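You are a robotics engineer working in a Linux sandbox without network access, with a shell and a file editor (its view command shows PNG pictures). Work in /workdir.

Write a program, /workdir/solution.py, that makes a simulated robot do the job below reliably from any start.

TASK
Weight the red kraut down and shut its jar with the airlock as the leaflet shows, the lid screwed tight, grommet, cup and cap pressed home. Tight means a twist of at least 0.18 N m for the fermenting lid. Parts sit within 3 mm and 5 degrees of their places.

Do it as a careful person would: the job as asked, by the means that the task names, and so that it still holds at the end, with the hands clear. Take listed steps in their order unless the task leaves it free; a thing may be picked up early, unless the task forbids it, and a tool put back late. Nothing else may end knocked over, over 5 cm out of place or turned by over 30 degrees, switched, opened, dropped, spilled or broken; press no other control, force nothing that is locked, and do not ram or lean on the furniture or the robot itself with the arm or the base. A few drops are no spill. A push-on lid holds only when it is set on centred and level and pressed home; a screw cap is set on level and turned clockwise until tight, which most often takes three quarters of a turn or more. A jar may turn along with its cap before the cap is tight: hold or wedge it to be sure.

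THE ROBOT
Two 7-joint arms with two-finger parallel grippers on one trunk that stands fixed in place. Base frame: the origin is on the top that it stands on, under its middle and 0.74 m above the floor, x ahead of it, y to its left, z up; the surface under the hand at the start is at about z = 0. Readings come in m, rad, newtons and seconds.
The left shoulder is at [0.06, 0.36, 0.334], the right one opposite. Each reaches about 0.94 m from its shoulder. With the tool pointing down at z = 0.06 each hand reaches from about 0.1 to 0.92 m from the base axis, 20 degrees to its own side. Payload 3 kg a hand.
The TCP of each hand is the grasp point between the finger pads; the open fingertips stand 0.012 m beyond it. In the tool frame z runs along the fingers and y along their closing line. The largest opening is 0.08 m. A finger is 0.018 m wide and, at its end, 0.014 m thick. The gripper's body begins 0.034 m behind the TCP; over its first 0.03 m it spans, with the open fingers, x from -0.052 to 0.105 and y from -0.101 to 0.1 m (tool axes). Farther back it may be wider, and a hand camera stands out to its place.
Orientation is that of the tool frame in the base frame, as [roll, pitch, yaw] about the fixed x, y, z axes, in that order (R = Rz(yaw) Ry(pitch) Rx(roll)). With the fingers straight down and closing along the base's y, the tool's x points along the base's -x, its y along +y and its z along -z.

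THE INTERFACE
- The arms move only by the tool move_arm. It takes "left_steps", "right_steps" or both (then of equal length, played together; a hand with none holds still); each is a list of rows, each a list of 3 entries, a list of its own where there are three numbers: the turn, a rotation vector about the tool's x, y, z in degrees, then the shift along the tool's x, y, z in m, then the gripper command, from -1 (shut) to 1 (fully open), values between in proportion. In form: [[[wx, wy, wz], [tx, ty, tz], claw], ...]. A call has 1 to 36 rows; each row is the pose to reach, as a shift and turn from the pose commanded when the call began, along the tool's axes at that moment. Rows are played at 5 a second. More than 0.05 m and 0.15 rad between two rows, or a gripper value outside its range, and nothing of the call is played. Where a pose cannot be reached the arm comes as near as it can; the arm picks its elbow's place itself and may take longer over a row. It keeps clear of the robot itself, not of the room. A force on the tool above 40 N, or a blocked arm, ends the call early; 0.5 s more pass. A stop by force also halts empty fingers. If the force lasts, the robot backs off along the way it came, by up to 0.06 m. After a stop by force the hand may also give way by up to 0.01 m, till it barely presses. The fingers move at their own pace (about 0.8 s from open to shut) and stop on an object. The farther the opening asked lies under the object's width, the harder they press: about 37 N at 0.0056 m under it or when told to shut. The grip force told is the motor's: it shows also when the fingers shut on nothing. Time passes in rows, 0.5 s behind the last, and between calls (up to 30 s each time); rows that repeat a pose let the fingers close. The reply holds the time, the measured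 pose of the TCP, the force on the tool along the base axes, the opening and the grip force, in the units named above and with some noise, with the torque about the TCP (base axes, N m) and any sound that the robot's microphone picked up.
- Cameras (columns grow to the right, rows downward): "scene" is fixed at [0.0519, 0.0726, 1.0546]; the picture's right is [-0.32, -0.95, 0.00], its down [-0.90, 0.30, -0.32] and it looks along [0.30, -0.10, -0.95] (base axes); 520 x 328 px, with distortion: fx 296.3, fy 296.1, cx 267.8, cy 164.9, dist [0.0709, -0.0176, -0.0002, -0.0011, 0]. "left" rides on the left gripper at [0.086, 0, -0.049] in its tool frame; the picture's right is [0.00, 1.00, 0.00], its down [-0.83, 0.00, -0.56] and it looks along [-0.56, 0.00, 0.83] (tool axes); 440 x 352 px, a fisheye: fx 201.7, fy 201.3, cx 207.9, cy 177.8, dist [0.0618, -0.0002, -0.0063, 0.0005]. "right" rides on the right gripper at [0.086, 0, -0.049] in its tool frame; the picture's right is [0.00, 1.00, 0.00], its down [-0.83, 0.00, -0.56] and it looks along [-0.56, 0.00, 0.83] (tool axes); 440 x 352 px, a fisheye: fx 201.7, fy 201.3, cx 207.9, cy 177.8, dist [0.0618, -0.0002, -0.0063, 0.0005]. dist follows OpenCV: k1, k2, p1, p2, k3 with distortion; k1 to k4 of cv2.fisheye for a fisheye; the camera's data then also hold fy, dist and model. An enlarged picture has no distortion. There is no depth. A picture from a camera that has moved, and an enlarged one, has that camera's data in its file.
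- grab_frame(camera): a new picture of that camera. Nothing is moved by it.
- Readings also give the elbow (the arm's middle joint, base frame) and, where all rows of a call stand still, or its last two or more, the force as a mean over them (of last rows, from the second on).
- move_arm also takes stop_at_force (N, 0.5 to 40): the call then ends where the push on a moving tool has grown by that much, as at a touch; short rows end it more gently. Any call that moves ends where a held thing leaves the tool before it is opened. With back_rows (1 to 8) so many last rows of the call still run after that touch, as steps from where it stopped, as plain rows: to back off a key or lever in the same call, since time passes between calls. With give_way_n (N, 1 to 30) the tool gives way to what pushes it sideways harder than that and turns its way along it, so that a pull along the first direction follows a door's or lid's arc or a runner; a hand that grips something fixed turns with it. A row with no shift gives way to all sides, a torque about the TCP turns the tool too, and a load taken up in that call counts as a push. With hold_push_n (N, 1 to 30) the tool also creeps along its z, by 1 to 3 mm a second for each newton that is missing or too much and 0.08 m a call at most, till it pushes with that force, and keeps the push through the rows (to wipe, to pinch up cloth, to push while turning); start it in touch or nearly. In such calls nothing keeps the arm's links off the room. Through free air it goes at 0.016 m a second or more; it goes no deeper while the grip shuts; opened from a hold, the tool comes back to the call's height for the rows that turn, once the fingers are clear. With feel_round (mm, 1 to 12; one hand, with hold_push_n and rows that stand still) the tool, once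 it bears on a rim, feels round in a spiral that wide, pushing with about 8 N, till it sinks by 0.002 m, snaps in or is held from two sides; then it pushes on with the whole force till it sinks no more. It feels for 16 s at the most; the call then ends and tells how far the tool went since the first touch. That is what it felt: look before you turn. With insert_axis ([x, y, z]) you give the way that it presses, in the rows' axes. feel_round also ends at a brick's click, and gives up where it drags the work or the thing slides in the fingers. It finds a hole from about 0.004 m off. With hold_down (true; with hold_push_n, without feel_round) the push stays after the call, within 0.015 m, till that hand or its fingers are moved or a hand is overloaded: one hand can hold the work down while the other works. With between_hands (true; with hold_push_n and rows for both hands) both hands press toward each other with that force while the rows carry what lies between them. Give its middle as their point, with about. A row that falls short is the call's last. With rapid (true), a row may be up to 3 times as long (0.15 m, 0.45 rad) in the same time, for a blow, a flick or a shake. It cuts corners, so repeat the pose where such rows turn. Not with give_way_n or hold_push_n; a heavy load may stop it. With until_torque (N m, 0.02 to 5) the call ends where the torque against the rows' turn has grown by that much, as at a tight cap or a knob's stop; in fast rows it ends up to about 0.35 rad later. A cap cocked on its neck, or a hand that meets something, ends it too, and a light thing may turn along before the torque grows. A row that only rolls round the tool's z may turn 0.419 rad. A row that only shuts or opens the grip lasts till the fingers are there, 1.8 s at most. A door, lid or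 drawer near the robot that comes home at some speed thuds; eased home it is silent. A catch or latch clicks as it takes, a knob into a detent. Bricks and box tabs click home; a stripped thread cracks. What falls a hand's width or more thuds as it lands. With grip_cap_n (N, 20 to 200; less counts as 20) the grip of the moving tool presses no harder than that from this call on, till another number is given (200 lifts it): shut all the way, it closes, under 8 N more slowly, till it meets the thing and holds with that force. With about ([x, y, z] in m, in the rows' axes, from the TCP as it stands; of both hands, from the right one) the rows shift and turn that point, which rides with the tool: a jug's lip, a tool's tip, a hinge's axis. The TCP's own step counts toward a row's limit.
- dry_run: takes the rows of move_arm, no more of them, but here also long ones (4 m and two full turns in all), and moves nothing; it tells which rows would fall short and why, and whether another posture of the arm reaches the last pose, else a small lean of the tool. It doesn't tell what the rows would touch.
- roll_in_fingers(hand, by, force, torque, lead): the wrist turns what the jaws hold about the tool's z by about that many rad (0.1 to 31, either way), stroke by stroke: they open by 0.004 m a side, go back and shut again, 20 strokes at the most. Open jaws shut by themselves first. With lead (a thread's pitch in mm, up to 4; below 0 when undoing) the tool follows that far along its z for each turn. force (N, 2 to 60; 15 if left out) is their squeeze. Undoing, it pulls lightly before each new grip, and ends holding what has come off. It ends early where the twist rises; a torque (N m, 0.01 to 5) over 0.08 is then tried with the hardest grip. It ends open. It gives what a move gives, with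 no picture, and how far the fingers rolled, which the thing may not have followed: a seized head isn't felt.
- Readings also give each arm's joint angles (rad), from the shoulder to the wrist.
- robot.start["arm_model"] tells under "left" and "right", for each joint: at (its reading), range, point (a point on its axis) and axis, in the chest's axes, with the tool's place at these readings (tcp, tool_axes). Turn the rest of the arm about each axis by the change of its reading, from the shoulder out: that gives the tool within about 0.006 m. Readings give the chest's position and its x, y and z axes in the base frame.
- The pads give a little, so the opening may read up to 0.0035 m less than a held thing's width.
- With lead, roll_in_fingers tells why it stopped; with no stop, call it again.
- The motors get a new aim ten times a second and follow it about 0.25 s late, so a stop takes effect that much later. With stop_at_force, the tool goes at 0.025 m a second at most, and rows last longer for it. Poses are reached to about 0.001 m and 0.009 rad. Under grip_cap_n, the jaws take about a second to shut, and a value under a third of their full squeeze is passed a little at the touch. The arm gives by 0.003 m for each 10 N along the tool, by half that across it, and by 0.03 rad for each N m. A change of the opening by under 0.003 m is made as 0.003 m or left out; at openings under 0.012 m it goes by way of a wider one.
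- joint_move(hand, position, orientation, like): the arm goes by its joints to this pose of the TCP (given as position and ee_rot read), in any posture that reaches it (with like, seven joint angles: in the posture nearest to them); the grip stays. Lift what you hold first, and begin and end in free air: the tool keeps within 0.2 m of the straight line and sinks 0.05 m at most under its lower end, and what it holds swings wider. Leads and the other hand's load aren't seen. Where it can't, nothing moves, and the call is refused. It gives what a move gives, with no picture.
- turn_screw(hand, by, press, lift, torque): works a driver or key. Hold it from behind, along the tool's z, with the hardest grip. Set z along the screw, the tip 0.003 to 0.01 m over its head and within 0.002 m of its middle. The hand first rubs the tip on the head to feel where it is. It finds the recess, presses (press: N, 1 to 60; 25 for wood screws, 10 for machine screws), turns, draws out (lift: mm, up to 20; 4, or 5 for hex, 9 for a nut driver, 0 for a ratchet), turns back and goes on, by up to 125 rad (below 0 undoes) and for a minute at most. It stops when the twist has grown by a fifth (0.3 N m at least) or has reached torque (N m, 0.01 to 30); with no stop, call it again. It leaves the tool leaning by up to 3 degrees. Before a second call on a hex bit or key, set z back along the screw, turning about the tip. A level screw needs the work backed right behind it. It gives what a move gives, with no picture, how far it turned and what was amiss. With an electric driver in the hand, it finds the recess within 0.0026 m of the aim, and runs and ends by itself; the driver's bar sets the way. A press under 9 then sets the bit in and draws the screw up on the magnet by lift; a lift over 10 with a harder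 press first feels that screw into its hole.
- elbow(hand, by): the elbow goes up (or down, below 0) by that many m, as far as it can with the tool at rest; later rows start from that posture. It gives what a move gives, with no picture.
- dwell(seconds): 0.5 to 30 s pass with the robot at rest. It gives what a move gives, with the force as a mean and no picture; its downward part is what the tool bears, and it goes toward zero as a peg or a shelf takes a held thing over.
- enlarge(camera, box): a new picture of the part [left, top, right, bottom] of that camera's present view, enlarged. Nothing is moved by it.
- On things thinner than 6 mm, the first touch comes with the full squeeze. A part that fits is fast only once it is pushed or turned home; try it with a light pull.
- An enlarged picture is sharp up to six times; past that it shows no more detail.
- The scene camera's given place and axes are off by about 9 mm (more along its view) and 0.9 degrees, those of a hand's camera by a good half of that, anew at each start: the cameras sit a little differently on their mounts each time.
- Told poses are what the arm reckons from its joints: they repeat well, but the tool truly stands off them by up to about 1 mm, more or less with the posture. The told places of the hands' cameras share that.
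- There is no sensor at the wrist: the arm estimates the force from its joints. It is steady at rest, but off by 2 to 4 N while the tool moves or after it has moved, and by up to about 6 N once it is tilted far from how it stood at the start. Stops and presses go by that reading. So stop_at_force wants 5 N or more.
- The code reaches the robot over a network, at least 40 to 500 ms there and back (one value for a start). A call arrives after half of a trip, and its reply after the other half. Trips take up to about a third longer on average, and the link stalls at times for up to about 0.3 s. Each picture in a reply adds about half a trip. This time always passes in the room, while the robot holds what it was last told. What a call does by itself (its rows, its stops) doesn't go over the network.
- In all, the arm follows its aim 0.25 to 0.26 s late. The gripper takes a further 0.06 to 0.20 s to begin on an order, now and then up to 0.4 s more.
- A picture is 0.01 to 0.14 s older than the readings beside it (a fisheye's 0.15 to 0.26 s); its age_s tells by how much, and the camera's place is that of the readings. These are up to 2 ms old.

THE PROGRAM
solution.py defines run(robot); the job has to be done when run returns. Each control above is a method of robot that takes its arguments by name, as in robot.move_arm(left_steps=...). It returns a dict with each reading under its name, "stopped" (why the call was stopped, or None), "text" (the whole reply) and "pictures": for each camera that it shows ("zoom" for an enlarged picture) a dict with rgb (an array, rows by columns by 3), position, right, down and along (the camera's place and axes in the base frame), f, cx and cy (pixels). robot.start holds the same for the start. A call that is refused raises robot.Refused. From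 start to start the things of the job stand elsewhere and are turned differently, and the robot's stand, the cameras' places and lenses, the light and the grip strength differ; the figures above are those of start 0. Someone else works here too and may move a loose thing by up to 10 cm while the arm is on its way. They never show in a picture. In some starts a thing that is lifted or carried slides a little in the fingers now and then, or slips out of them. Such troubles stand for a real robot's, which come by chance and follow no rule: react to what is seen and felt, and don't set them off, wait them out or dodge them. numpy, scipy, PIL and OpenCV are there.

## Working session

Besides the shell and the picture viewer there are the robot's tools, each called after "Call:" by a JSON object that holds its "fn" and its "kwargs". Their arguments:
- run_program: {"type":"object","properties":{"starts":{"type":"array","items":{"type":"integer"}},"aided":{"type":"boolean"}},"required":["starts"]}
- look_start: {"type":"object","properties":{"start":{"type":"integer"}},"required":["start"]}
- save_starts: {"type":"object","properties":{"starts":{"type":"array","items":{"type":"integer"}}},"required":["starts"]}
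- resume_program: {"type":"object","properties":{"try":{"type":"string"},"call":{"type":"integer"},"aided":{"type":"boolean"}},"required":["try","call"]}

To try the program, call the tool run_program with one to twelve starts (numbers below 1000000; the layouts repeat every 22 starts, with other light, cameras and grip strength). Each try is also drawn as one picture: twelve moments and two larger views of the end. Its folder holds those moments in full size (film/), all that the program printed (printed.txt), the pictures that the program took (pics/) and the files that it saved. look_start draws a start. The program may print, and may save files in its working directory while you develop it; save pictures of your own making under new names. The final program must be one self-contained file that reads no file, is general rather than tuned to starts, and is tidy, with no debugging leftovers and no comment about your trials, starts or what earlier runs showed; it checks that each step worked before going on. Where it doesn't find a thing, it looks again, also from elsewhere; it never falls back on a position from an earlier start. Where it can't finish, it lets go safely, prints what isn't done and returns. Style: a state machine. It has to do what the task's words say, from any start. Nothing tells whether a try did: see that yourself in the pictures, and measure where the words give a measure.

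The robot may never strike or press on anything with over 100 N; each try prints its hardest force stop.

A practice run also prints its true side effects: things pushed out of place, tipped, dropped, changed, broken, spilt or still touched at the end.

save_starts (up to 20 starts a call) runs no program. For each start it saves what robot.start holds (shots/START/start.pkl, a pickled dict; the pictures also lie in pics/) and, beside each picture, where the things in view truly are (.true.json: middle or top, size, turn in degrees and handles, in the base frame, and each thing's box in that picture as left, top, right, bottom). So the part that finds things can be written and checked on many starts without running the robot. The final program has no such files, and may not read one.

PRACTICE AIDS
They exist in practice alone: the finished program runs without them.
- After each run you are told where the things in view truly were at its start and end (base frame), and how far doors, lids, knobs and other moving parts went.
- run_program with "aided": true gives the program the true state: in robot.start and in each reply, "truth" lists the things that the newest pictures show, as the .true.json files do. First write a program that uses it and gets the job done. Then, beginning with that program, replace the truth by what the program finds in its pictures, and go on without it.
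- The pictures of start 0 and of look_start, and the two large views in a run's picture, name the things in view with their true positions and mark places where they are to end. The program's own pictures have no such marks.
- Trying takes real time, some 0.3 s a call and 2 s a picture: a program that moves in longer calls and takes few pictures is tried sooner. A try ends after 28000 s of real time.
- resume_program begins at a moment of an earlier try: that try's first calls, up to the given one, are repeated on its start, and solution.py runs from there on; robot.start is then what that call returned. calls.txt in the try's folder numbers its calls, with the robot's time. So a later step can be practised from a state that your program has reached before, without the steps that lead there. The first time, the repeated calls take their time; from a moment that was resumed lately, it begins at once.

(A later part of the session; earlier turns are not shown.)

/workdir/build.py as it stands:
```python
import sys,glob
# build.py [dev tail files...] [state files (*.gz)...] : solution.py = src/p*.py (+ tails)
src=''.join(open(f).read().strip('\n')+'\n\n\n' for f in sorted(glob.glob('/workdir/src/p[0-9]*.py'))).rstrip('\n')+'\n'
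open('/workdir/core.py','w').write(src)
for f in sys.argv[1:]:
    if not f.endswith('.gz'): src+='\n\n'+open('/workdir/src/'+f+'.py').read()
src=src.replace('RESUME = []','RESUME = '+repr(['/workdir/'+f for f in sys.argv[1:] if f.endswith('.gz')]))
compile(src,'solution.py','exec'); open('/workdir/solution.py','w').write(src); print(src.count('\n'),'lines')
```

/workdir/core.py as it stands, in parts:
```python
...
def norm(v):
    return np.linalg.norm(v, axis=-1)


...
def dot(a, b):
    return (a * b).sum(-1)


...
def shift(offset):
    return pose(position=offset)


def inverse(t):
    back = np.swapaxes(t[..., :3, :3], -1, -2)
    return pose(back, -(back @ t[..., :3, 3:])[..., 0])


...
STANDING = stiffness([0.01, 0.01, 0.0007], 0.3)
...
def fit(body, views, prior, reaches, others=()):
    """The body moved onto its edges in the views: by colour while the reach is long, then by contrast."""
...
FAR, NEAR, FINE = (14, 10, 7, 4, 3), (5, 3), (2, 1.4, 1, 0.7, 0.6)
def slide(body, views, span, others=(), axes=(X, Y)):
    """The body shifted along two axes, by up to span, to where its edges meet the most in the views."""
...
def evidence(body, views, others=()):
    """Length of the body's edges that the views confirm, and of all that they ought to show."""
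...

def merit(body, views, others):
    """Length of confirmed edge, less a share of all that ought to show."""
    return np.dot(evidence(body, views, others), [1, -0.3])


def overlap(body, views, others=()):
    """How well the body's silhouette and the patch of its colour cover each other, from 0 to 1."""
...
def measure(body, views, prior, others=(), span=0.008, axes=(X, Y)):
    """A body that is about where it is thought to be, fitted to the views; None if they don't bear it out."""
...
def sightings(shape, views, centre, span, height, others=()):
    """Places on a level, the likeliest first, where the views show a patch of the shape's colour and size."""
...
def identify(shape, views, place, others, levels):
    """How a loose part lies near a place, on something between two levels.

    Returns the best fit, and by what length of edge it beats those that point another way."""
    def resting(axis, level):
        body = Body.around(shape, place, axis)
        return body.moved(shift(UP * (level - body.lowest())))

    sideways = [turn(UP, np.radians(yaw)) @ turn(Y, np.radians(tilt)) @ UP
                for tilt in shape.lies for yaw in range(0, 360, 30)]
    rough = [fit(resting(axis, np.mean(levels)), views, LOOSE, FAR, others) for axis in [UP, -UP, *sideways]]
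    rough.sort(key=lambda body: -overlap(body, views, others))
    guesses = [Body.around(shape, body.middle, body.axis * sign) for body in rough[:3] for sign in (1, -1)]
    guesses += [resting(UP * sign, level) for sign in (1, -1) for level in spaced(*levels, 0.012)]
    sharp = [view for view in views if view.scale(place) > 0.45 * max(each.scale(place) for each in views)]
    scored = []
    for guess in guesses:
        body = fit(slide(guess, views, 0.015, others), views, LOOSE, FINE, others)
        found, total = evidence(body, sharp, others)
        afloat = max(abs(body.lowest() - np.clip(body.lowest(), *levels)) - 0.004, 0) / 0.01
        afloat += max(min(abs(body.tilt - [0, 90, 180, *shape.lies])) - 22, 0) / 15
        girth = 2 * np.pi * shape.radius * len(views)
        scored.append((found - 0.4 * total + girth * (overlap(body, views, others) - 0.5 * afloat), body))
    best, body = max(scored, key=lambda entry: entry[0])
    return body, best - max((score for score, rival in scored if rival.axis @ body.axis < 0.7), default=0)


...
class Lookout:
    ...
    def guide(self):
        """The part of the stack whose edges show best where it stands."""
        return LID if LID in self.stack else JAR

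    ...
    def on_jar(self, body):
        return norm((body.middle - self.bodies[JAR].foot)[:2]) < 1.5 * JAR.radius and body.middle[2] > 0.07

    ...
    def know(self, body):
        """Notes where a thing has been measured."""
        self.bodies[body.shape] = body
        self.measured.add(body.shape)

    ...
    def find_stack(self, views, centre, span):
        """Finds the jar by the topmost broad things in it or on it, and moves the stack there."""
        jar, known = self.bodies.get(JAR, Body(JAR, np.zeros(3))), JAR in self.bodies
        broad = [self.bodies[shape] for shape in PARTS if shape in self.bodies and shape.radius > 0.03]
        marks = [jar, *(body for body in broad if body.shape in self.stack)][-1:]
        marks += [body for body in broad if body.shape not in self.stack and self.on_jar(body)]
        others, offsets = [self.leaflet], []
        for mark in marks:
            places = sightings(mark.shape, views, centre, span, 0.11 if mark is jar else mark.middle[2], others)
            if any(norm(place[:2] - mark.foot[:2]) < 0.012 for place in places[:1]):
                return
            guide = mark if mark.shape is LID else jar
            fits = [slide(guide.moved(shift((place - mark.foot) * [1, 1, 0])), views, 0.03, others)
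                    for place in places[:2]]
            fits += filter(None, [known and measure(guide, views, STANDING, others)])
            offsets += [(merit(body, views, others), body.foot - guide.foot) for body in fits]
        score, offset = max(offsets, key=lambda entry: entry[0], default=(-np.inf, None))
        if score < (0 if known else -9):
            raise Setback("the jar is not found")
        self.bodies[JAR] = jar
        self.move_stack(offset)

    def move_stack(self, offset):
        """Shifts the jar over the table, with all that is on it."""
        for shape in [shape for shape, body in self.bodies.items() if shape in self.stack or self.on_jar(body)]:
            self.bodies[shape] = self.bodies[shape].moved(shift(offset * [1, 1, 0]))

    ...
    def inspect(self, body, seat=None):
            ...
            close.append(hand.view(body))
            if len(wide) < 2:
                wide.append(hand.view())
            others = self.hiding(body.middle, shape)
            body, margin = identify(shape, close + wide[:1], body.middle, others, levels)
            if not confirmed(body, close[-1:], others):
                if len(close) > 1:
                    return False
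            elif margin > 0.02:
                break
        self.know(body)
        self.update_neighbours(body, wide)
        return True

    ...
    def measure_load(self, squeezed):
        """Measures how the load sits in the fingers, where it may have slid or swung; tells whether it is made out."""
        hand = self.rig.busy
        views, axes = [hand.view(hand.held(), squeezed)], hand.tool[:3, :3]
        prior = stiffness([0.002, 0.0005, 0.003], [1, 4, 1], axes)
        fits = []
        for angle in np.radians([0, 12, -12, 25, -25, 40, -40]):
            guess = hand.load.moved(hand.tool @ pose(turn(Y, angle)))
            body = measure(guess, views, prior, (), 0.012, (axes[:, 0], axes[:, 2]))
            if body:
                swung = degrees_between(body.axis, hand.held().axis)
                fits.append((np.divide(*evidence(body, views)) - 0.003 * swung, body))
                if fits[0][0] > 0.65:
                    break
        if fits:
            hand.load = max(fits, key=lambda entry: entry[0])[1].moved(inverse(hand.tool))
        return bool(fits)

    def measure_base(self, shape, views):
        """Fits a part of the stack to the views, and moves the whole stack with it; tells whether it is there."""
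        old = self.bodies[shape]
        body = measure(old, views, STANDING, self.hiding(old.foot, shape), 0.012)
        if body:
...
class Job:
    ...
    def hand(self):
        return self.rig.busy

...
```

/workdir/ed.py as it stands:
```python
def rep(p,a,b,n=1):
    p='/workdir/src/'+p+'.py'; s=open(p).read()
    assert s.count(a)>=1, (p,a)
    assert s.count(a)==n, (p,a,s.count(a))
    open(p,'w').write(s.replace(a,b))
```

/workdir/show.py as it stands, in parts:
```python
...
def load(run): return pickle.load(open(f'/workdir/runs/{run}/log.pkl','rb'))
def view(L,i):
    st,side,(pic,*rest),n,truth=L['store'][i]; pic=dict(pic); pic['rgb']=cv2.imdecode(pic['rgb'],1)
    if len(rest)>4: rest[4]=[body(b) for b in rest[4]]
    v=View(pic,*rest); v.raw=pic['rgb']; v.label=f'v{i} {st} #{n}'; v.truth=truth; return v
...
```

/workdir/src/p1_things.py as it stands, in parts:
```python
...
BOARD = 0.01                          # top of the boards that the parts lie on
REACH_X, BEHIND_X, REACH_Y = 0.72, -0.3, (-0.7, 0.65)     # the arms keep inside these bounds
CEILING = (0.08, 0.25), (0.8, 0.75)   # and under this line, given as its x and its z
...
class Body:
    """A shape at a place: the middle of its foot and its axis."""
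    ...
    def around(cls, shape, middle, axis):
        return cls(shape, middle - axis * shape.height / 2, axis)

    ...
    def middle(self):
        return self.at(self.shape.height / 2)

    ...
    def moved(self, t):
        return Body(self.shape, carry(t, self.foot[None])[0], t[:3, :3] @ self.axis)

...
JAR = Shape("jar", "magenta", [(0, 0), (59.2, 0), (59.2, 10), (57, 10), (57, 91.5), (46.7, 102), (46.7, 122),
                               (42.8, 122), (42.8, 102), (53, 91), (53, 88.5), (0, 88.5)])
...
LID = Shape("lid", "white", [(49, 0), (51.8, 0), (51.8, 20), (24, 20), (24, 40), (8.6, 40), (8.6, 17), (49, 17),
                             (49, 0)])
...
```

View /workdir/v/m.png

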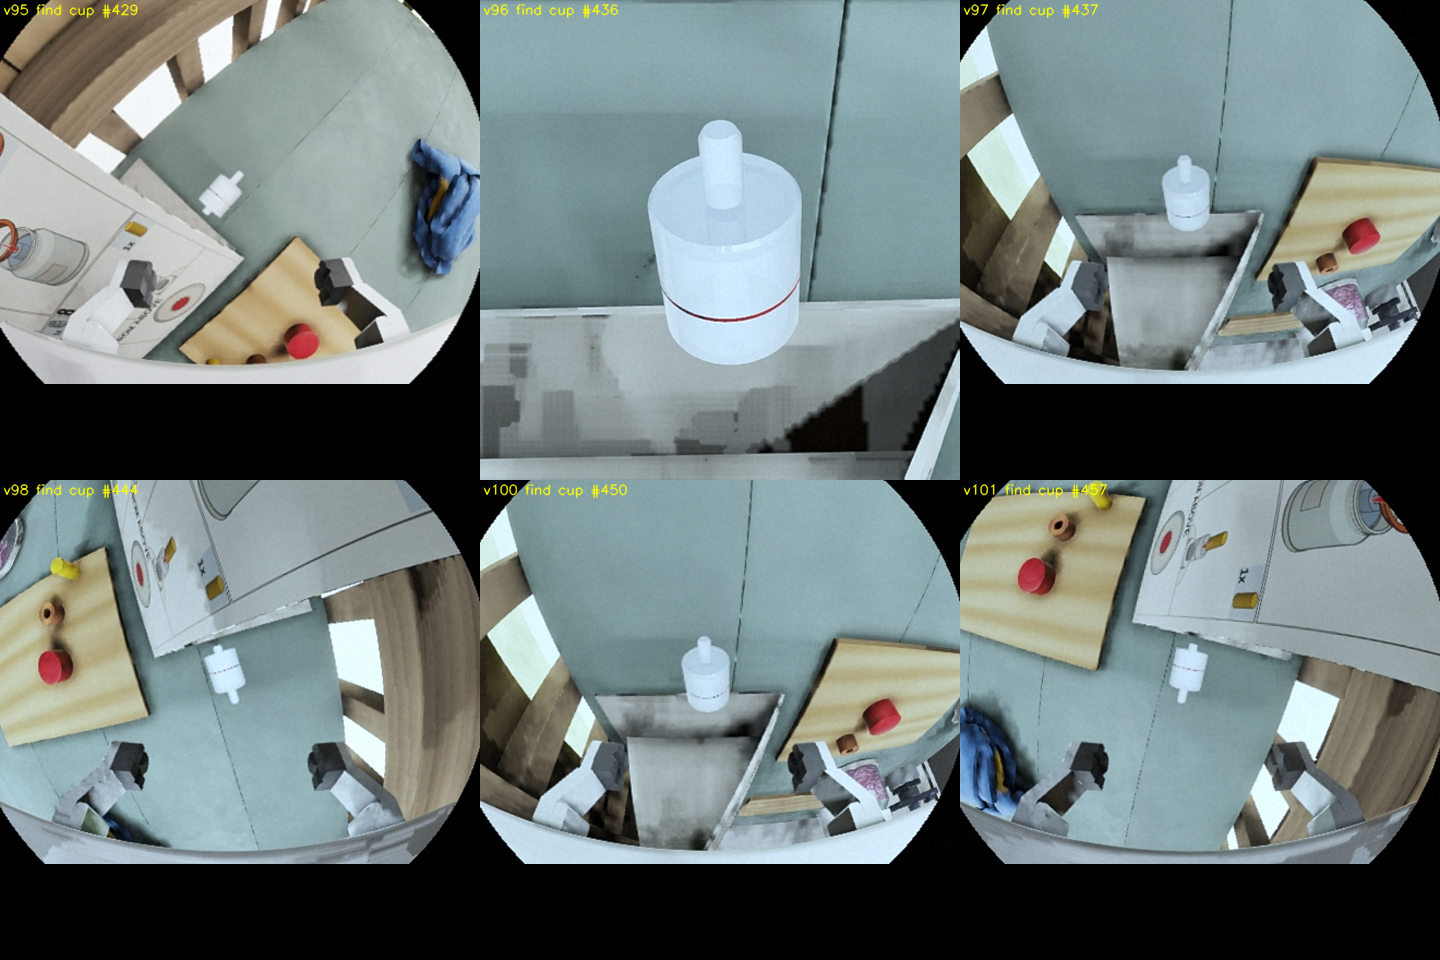

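View /workdir/runs/030_start36/film.png

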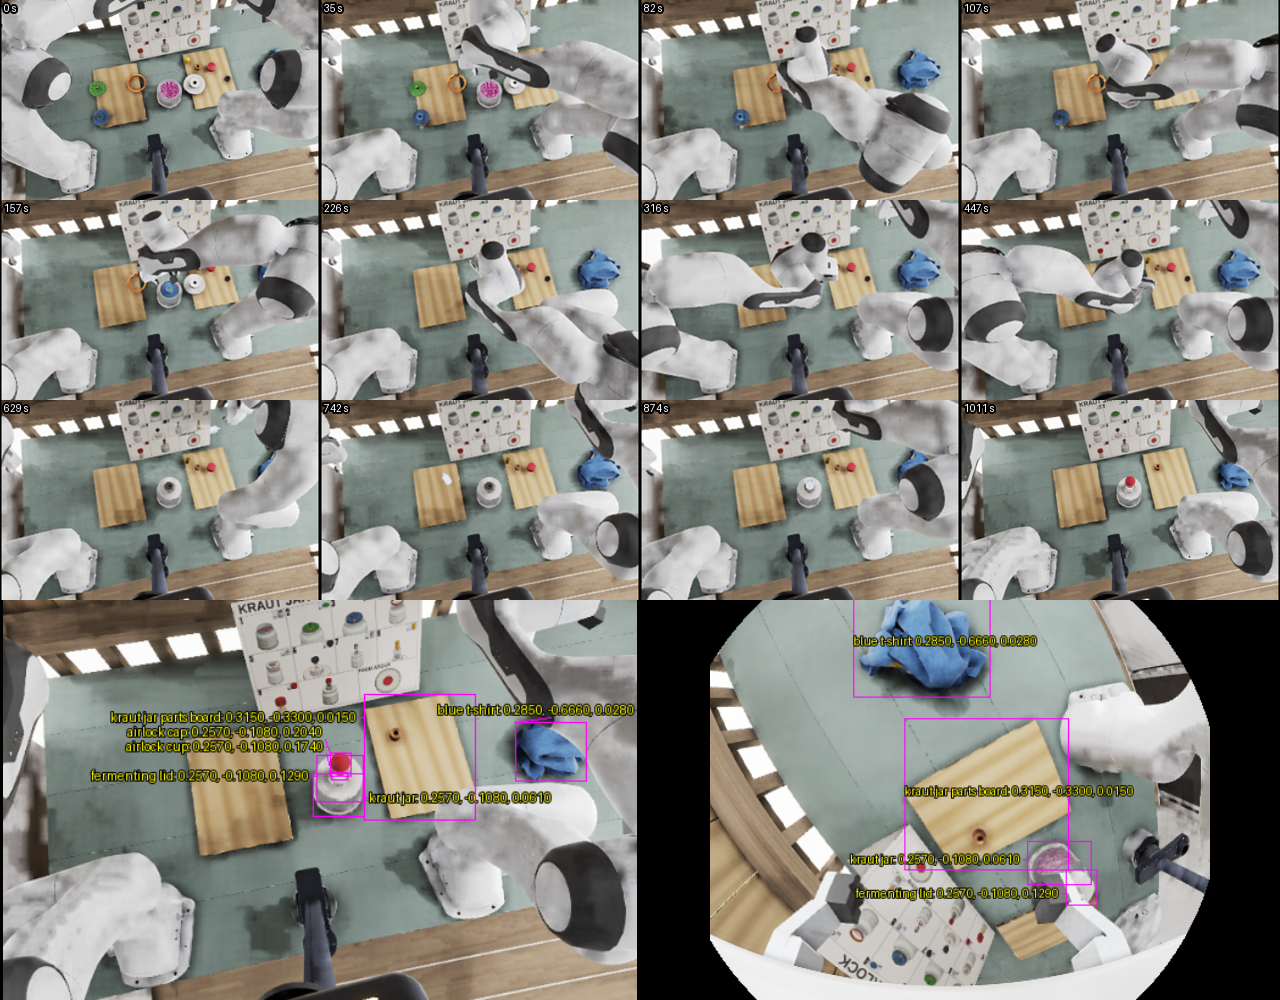

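```bash
cd /workdir && python3 - <<'E'
from ed import rep
rep('p1_things', "REACH_X, BEHIND_X, REACH_Y = 0.72, -0.3, (-0.7, 0.65)     #", "REACH_X, BEHIND_X, REACH_Y = 0.685, -0.3, (-0.7, 0.65)    #")
rep('p5_lookout', "elif margin > 0.02:", "elif margin > 0.013:")
rep('p5_lookout', '''        """Notes where a thing has been measured."""
''', '''        """Notes where a thing has been measured. A lid that is down round the neck has the jar right under it."""
        if body.shape is LID and self.on_jar(body) and body.foot[2] < JAR.height - 0.004 and body.tilt < 4:
            self.move_stack(body.foot - self.bodies[JAR].foot)
''')
rep('p5_lookout', '''        if fits:
            hand.load = max(fits, key=lambda entry: entry[0])[1].moved(inverse(hand.tool))
        return bool(fits)
''', '''        if fits:
            body = max(fits, key=lambda entry: entry[0])[1]
            flipped = Body.around(body.shape, body.middle, -body.axis)
            if np.subtract(evidence(flipped, views), evidence(body, views)) @ [1, -0.5] > 0.016:
                body = flipped
            hand.load = body.moved(inverse(hand.tool))
        return bool(fits)
''')
rep('p5_lookout', '''        """Measures how the load sits in the fingers, where it may have slid or swung; tells whether it is made out."""
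''', '''        """Measures how the load sits in the fingers, and which end is which; tells whether it is made out."""
''')
E
python3 build.py devlog && cat > /tmp/lidf.py <<'E'
import sys,glob; sys.path.insert(0,'/workdir')
from show import *
from multiprocessing import Pool
np.set_printoptions(precision=1, suppress=True, linewidth=200)
def one(run):
    out=[]; rng=np.random.default_rng(0)
    try: L=load(run)
    except Exception: return out
    leaf=next(body(o) for f in L['fits'] for o in f[5] if o[0]=='leaflet'); o=[leaf]
    for i,s in enumerate(L['store']):
        if s[0] not in ('set_on grommet','set_on cup','set_on bell','set_on cap') or s[2][0].get('model')!='fisheye': continue
        v=[view(L,i)]; c=np.array(v[0].truth['fermenting lid']['centre']); lid=Body(LID,[c[0],c[1],0.109])
        def d(b): 
            if not b: return None
            f,t=evidence(b,v,o); return (round(norm(b.foot-lid.foot)*1e3),round(f/t,2),round(overlap(b,v,o),2),round(t*1e3))
        true=d(measure(lid,v,STANDING,o))
        places=sightings(LID,v,lid.foot,0.13,lid.middle[2],o)
        riv=[d(fit(slide(lid.moved(shift((p-lid.foot)*[1,1,0])),v,0.03,o),v,STANDING,FINE,o)) for p in places[:3]]
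        fake=[]
        for k in range(4):
            a=rng.uniform(0,6.28); fake.append(d(measure(lid.moved(shift(rng.uniform(.02,.1)*np.array([np.cos(a),np.sin(a),0]))),v,STANDING,o)))
        out.append((run,i,s[0][7:],true,[round(norm((p-lid.foot)[:2])*1e3) for p in places[:3]],riv,fake))
    return out
runs=[r.split('/')[-1] for r in sorted(glob.glob('/workdir/runs/02[567]_*')+glob.glob('/workdir/runs/030_*'))]
with Pool(2) as p: R=sum(p.map(one,runs,1),[])
pickle.dump(R,open('/tmp/lidf.pkl','wb'))
print(len(R),'true None',[(r[0],r[1],r[2],r[4]) for r in R if not r[3]])
T=np.array([r[3] for r in R if r[3]]); print('true pct',np.percentile(T,[0,5,25,50,100],axis=0).round(2).tolist())
W=np.array([x for r in R for x in r[5] if x[0]>8]); print('wrong',len(W),np.percentile(W,[50,90,99,100],axis=0).round(2).tolist())
G=np.array([x for r in R for x in r[5] if x[0]<=8]); print('right',len(G),np.percentile(G,[0,5,25,50],axis=0).round(2).tolist())
print('fake confirmed',[(r[0],r[1],x) for r in R for x in r[6] if x and x[0]>8])
print('first place >12mm',sum(not r[4] or r[4][0]>12 for r in R),'no rival right',[(r[0],r[1],r[2],r[4]) for r in R if not any(x[0]<=8 for x in r[5])])
print('wrong confirmed',[(r[0],r[1],x) for r in R for x in r[5] if x[0]>8 and x[1]>.45 and x[2]>.25])
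E
OMP_NUM_THREADS=1 timeout 570 python3 /tmp/lidf.py | sed 's/np.float64//g; s/_start/:/g'
```

```text
2032 lines
128 true None [('027:19', 93, 'cup', []), ('030:27', 180, 'bell', [50, 94])]
true pct [[0.0, 0.47, 0.28, 82.0], [0.0, 0.58, 0.55, 468.25], [1.0, 0.65, 0.69, 584.5], [1.0, 0.7, 0.85, 648.5], [3.0, 0.98, 0.97, 972.0]]
wrong 194 [[75.5, 0.28, 0.45, 788.5], [151.0, 0.36, 0.61, 977.7], [169.21, 0.46, 0.76, 1112.19], [183.0, 0.53, 0.78, 1140.0]]
right 122 [[0.0, 0.32, 0.32, 387.0], [0.0, 0.58, 0.58, 510.05], [1.0, 0.65, 0.7, 589.5], [1.0, 0.7, 0.85, 650.5]]
fake confirmed [('025:5', 128, (32, (0.47), np.float32(0.41), 525)), ('026:7', 103, (16, (0.45), np.float32(0.56), 483)), ('027:16', 141, (103, (0.58), np.float32(0.3), 56))]
first place >12mm 14 no rival right [('027:19', 93, 'cup', []), ('030:27', 162, 'bell', [51, 68]), ('030:27', 164, 'bell', [47, 100]), ('030:27', 180, 'bell', [50, 94]), ('030:27', 182, 'bell', [46, 90]), ('030:27', 185, 'bell', [59, 109])]
wrong confirmed [('027:18', 75, (150, (0.46), np.float32(0.47), 272)), ('030:27', 160, (57, (0.47), np.float32(0.49), 984)), ('030:27', 176, (60, (0.53), np.float32(0.55), 977)), ('030:28', 160, (54, (0.46), np.float32(0.58), 1031))]
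```

```bash
cd /workdir && python3 - <<'E'
from ed import rep
rep('p5_lookout', '''            fits = [slide(guide.moved(shift((place - mark.foot) * [1, 1, 0])), views, 0.03, others)
                    for place in places[:2]]
            fits += filter(None, [known and measure(guide, views, STANDING, others)])
            offsets += [(merit(body, views, others), body.foot - guide.foot) for body in fits]
''', '''            fits = list(filter(None, [known and measure(guide, views, STANDING, others)]))
            if fits and guide.shape is LID:
                return
            fits += [slide(guide.moved(shift((place - mark.foot) * [1, 1, 0])), views, 0.03, others)
                     for place in places[:2]]
            share = 0.3 if guide is jar else 0.53
            offsets += [(merit(body, views, others, share), body.foot - guide.foot) for body in fits]
''')
rep('p2b_find', '''def merit(body, views, others):
    """Length of confirmed edge, less a share of all that ought to show."""
    return np.dot(evidence(body, views, others), [1, -0.3])
''', '''def merit(body, views, others=(), share=0.3):
    """Length of confirmed edge, less a share of all that ought to show."""
    return np.dot(evidence(body, views, others), [1, -share])
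''')
rep('p5_lookout', "if np.subtract(evidence(flipped, views), evidence(body, views)) @ [1, -0.5] > 0.016:", "if merit(flipped, views, share=0.5) > merit(body, views, share=0.5) + 0.016:")
rep('p2b_find', '''        found, total = evidence(body, sharp, others)
''', '')
rep('p2b_find', "scored.append((found - 0.4 * total + girth * (overlap(body, views, others) - 0.5 * afloat), body))", "scored.append((merit(body, sharp, others, 0.4) + girth * (overlap(body, views, others) - 0.5 * afloat), body))")
E
python3 build.py devlog && cat > /tmp/lids.py <<'E'
import sys,glob; sys.path.insert(0,'/workdir')
from show import *
from multiprocessing import Pool
def one(run):
    out=[]
    try: L=load(run)
    except Exception: return out
    leaf=next(body(o) for f in L['fits'] for o in f[5] if o[0]=='leaflet'); o=[leaf]; S=L['store']; i=0
    while i<len(S)-6:
        g=S[i:i+6]
        if all(s[0] in ('find grommet','find cup','find bell','find cap') and s[2][0].get('model')=='fisheye' for s in g) and [s[1] for s in g] in (['left']*3+['right']*3,['right']*3+['left']*3) and all(s[2][1][2,3]>0.3 for s in g):
            v=[view(L,k) for k in range(i,i+6)]; c=np.array(v[-1].truth['fermenting lid']['centre']); lid=Body(LID,[c[0],c[1],0.109])
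            places=sightings(LID,v,(0.3,0),0.3,lid.middle[2],o)
            riv=[slide(lid.moved(shift((p-lid.foot)*[1,1,0])),v,0.03,o) for p in places[:2]]
            out.append((run,i,[(round(norm((p-lid.foot)[:2])*1e3),round(norm(b.foot-lid.foot)*1e3),round(float(np.divide(*evidence(b,v,o))),2)) for p,b in zip(places,riv)])); i+=5
        i+=1
    return out
runs=[r.split('/')[-1] for r in sorted(glob.glob('/workdir/runs/02[567]_*')+glob.glob('/workdir/runs/030_*'))]
with Pool(2) as p: R=sum(p.map(one,runs,1),[])
for r in R: print(*r)
E
OMP_NUM_THREADS=1 timeout 570 python3 /tmp/lids.py | sed 's/_start/:/g' | head -40
```

```text
2034 lines
025:1 88 [(8, 1, 0.68), (375, 363, 0.15)]
025:1 107 [(5, 1, 0.64), (364, 334, 0.23)]
025:1 150 [(1, 0, 0.67), (376, 369, 0.25)]
025:1 169 [(1, 0, 0.66), (280, 292, 0.25)]
026:1 86 [(6, 1, 0.78), (374, 359, 0.24)]
026:1 125 [(3, 2, 0.51), (293, 332, 0.28)]
026:1 132 [(3, 1, 0.57), (374, 399, 0.16)]
026:17 132 [(337, 297, 0.2), (5, 0, 0.66)]
026:17 142 [(2, 0, 0.63), (279, 269, 0.26)]
026:17 164 [(5, 1, 0.65), (335, 339, 0.15)]
026:17 178 [(5, 1, 0.63), (340, 335, 0.22)]
026:17 211 [(3, 2, 0.62), (341, 323, 0.18)]
026:17 221 [(3, 2, 0.66), (347, 330, 0.21)]
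026:2 158 [(1, 2, 0.56), (319, 285, 0.2)]
026:2 165 [(9, 0, 0.64), (311, 279, 0.17)]
026:2 205 [(8, 1, 0.59), (369, 370, 0.24)]
026:2 212 [(5, 1, 0.61), (303, 319, 0.38)]
027:16 117 [(5, 1, 0.62), (335, 342, 0.28)]
027:22 84 [(4, 1, 0.76), (339, 309, 0.23)]
027:23 84 [(10, 2, 0.75), (377, 335, 0.16)]
027:23 98 [(8, 1, 0.77), (379, 357, 0.25)]
030:25 104 [(5, 1, 0.77), (208, 223, 0.22)]
030:27 149 [(3, 1, 0.69), (302, 290, 0.28)]
030:27 165 [(0, 0, 0.64), (292, 267, 0.2)]
030:28 96 [(3, 1, 0.67), (366, 339, 0.3)]
030:28 149 [(6, 1, 0.69), (369, 342, 0.26)]
030:36 89 [(3, 1, 0.59), (299, 294, 0.26)]
030:36 110 [(4, 1, 0.59), (420, 430, 0.19)]
```

```bash
cd /workdir && awk '/== pick grommet/{f=1} /== find cup/{f=0} f' runs/030_start25/log.txt | grep -v " join " | ./sq 170 | head -75
```

```text
== pick grommet cpu61 
 #382 t600 l move 3r c35 -> [ 335.4 -291.8 103.6] F[ 0.5 -0.1 1.5] Tz0.15 w35.2 g0 
 F55 measure grommet v[78] foot [ 335.4 -291.6 11.5] tilt 0.0 moved [ 0.3 0.1 -0.4] 0.3deg q0.93 o0.50 err [-0.6 -0.6 1.5] tilt 0 
 #385 t602 l move 2r [ 0.1 -0.2 -0. ] [ 0. 0.4 40.4] c35 -> [ 335.8 -291.7 62.9] F[ 0.5 -0.1 1.6] Tz0.01 w35.2 g0 
 #387 t605 l move 6r [-0. 0. 30.] c35 stop_at_force=8 -> [ 335.2 -292.2 33.7] F[ 0.7 -0.2 1.5] Tz0.40 w35.2 g0 
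 #388 t607 l move 3r c24 grip_cap_n=20 -> [ 335.4 -292.2 33.6] F[ 0.9 -0.5 3.9] Tz0.39 w24.8 g3 
 #389 t610 l move 11r [ -0. 0. -20.] c24 stop_at_force=11 -> [ 335.7 -291.2 53.2] F[ 0.3 -1.4 0.8] Tz0.18 w24.8 g3 
 #390 t612 l move 4r [ -0. 0. -50.] c24 -> [ 335.6 -291.7 103.4] F[ 0.6 -0.1 0.1] Tz0.02 w24.8 g3 
== examine grommet cpu65 
 F56 measure grommet v[79] foot [ 335.6 -291.9 81.1] tilt 0.4 moved [ 0.2 -0.3 0.1] 0.4deg q0.93 o0.85 err [-0.4 -0.8 1.1] tilt 0 
== set_on grommet cpu65 
 F57 measure lid v[81] foot [346.7 -4.4 109.5] tilt 0.2 moved [ 0.7 -0.6 0.5] 0.2deg q0.95 o0.93 err [-0.4 -0.4 1.5] tilt 0 
 #398 t619 l move 3r [64. -0.1 13.5] c24 -> [347. -3.9 183. ] F[ 1.2 -0.9 -0.5] Tz0.16 w25.9 g7 
 F58 measure grommet v[82] foot [346.5 -3.6 161. ] tilt 0.2 moved [-0.3 0.2 0.2] 0.1deg q0.82 o0.84 err [-0.5 -0.6 1. ] tilt 0 
 F59 measure lid v[81, 83] foot [346.7 -4.5 109.5] tilt 0.2 moved [-0. -0.1 0.5] 0.2deg q0.84 o0.91 err [-0.4 -0.4 1.5] tilt 0 
 #402 t622 l move 1r [-0.1 -0.1 -0. ] [-0.4 -0.1 8.2] c24 -> [347.2 -4.7 174.8] F[ 1. -0.9 0.4] Tz0.22 w26.6 g11 
 #404 t625 l move 4r [-0.1 0. 12. ] c24 stop_at_force=7 -> [347. -4.3 168.4] F[ 1.5 -0.9 0.8] Tz0.11 w26.6 g11 TOUCH r4
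== note grommet cpu65 it does not go down to its seat
== recover grommet cpu65 
 #405 t626 l move 5r [ 0.4 -0. -60. ] c24 -> [347.1 -4.2 229.4] F[ 2. -0.5 0.9] Tz0.11 w26.6 g10 
== examine grommet cpu65 
 F60 measure grommet v[84] foot [346.5 -3.9 207.5] tilt 0.1 moved [-0.2 0.1 0.2] 0.1deg q0.81 o0.89 err [-0.4 0.1 1.5] tilt 0 
== set_on grommet cpu65 
 F61 measure lid v[86] foot [346.6 -4.6 109.5] tilt 0.1 moved [-0.1 -0.1 0.5] 0.1deg q0.92 o0.96 err [-0.4 -0.6 1.5] tilt 0 
 #413 t633 l move 3r [64.9 -0.1 13.3] c24 -> [346.6 -4.5 182.2] F[ 0.4 -1.6 0.3] Tz0.13 w26.6 g11 
 F62 measure grommet v[87] foot [346.4 -4.3 160.5] tilt 0.0 moved 0.0deg q0.89 o0.82 err [-1.6 -0.3 1.5] tilt 0 
 F63 measure lid v[86, 88] foot [346.5 -4.6 109.4] tilt 0.2 moved [-0.1 -0. 0.4] 0.2deg q0.84 o0.92 err [-0.5 -0.6 1.4] tilt 0 
 #417 t636 l move 1r [-0. -0. 8.] c24 -> [347. -4.8 174.1] F[ 0.6 -0.3 0.1] Tz0.42 w26.6 g11 
 #419 t639 l move 4r [-0.1 -0. 12. ] c24 stop_at_force=7 -> [346.8 -4.8 168.8] F[ 0.1 -1.3 0.6] Tz0.07 w26.6 g11 TOUCH r4
== note grommet cpu66 it does not go down to its seat
== recover grommet cpu66 
 #420 t640 l move 4r [ 0.3 0. -60. ] c24 -> [346.5 -4.7 228.7] F[ 0.8 -1.6 0.9] Tz0.15 w26.6 g11 
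== examine grommet cpu66 
 F64 measure grommet v[89] foot [345.8 -4.3 207.2] tilt 0.3 moved [-0.1 0.2 0.2] 0.3deg q0.90 o0.91 err [-1.2 0.6 1.2] tilt 0 
== set_on grommet cpu66 
 F65 measure lid v[91] foot [346.9 -4.8 109.7] tilt 0.1 moved [ 0.3 -0.2 0.7] 0.1deg q0.94 o0.96 err [-0.2 -0.8 1.7] tilt 0 
 #428 t648 l move 3r [ 0. -0. -0.2] [64.8 0.4 13.1] c24 -> [347.4 -5.2 182.7] F[ 0.6 -1. -0.2] Tz0.15 w26.6 g11 
 F66 measure grommet v[92] foot [347.3 -4.8 161.2] tilt 0.3 moved 0.1deg q0.93 o0.82 err [-0.8 0.2 1.2] tilt 0 
 F67 measure lid v[91, 93] foot [346.8 -4.8 109.5] tilt 0.1 moved [-0.1 0.1 0.5] 0.1deg q0.84 o0.95 err [-0.3 -0.7 1.5] tilt 0 
 #432 t651 l move 1r [ 0.1 -0. 0. ] [ 0. -0.1 8. ] c24 -> [346.3 -5.6 174.4] F[ 1.4 -1.4 0.9] Tz0.19 w26.6 g11 
 #434 t653 l move 1r [0.1 0.4 0.1] c24 -> [346.4 -5.7 174.6] F[ 1.3 -1.4 0.9] Tz0.19 w26.6 g11 
 #436 t655 l move 1r [0.1 0.4 0.1] c24 -> [347.6 -5.6 174.5] F[ 1.2 -2.1 0.8] Tz0.19 w26.6 g11 
 #438 t658 l move 4r [-0.2 -0.7 11.8] c24 stop_at_force=7 -> [347.3 -5.8 170.1] F[ 0.6 -1.6 1.8] Tz0.16 w26.6 g11 TOUCH r3
== note grommet cpu66 it does not go down to its seat
== recover grommet cpu66 
 #439 t659 l move 4r [ 0. -0.2 -60. ] c24 -> [347.1 -5.5 230.7] F[ 2.1 -0.4 -1.1] Tz0.01 w26.6 g11 
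== examine grommet cpu66 
 F68 measure grommet v[94] foot [347.1 -4.7 209. ] tilt 0.1 moved [ 0. -0. 0.1] 0.0deg q0.94 o0.80 err [-0.9 0.3 1. ] tilt 0 
== set_on grommet cpu66 
 F69 measure lid v[96] foot [346.8 -4.7 109.5] tilt 0.1 moved [-0. 0.1 0.5] 0.1deg q0.92 o0.97 err [-0.3 -0.7 1.5] tilt 0 
 #447 t666 l move 3r [ 0. -0. -0.2] [65.1 0.1 13.1] c24 -> [347.1 -4.9 182.1] F[ 1.2 -1.3 0.5] Tz0.23 w26.6 g10 
 F70 measure grommet v[97] foot [347.1 -4.7 160.9] tilt 0.1 moved [ 0. -0.1 -0. ] 0.1deg q0.93 o0.78 err [-0.9 0.3 0.9] tilt 0 
 F71 measure lid v[96, 98] foot [346.7 -4.7 109.5] tilt 0.1 moved [-0.1 0. 0.5] 0.1deg q0.85 o0.96 err [-0.3 -0.6 1.5] tilt 0 
 #451 t668 l move 1r [0.1 0. 0. ] [ 0.1 -0. 8. ] c24 -> [346.5 -5.8 174.3] F[ 1.4 -1.3 1.4] Tz0.25 w26.6 g11 
 #453 t671 l move 4r [-0. 0. 12.] c24 stop_at_force=7 -> [346.5 -5.5 169. ] F[ 0.2 -1.3 0.9] Tz0.25 w26.6 g11 TOUCH r4
== note grommet cpu67 it does not go down to its seat
== recover grommet cpu67 
 #454 t673 l move 5r [ 0.1 -0.2 -60. ] c24 -> [346.6 -5. 229.5] F[0.5 0.7 0.2] Tz0.00 w26.6 g10 
== examine grommet cpu67 
 F72 measure grommet v[99] foot [346.4 -4.3 207.9] tilt 0.3 moved [-0. 0. 0.2] 0.3deg q0.94 o0.80 err [-0.5 -0.3 0.9] tilt 1 
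== set_on grommet cpu67 
 F73 measure lid v[101] foot [346.8 -4.8 109.6] tilt 0.1 moved [ 0.1 -0.2 0.6] 0.1deg q0.87 o0.86 err [-0.3 -0.8 1.6] tilt 0 
 #462 t680 l move 3r [-0. 0. 0.2] [64.7 30.1 13.4] c24 -> [347.6 -5.5 182.2] F[ 0.9 -0.9 1.2] Tz0.19 w26.6 g11 
 F74 measure grommet v[102] foot [346.9 -4.7 160.9] tilt 0.2 moved 0.0deg q0.92 o0.84 err [-0.1 0.2 0.9] tilt 0 
 F75 measure lid v[101, 103] foot [346.8 -4.8 109.5] tilt 0.3 moved [-0. 0.1 0.5] 0.3deg q0.82 o0.88 err [-0.3 -0.7 1.5] tilt 0 
 #466 t683 l move 1r [0. 0. 8.] c24 -> [347.4 -5.8 174.4] F[ 1.3 -1.3 1.2] Tz0.20 w26.6 g11 
 #468 t686 l move 5r [-0.1 0. 12. ] c24 stop_at_force=7 -> [347.1 -5.5 168.9] F[ 0. -0.8 1.1] Tz0.44 w26.6 g11 TOUCH r4
== note grommet cpu67 it does not go down to its seat
== recover grommet cpu67 
 #469 t687 l move 4r [ 0.5 -0.1 -60. ] c24 -> [347.1 -5.3 229.3] F[ 0.2 -2.6 -0.3] Tz0.11 w26.6 g10 
== set_aside grommet cpu67 
 #473 t696 l move 12r [ 1. 0. 60.] c24 stop_at_force=6 -> [380.2 180.6 32.5] F[-0.6 -1.2 2.1] Tz0.32 w26.6 g10 TOUCH r12
 LETGO above seat -127.8 off jar [ 33. 185.3] tilt 1.3 lean 1
 #474 t697 l move 3r c35 grip_cap_n=200 -> [380.2 180.6 32.5] F[-0.2 -1.6 1.2] Tz0.33 w34.8 g0 
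 #475 t699 l move 4r [ 0. 0. -25.] c35 -> [379.5 180.5 57.2] F[ 0.4 -1.5 0.2] Tz0.01 w34.8 g0 
```

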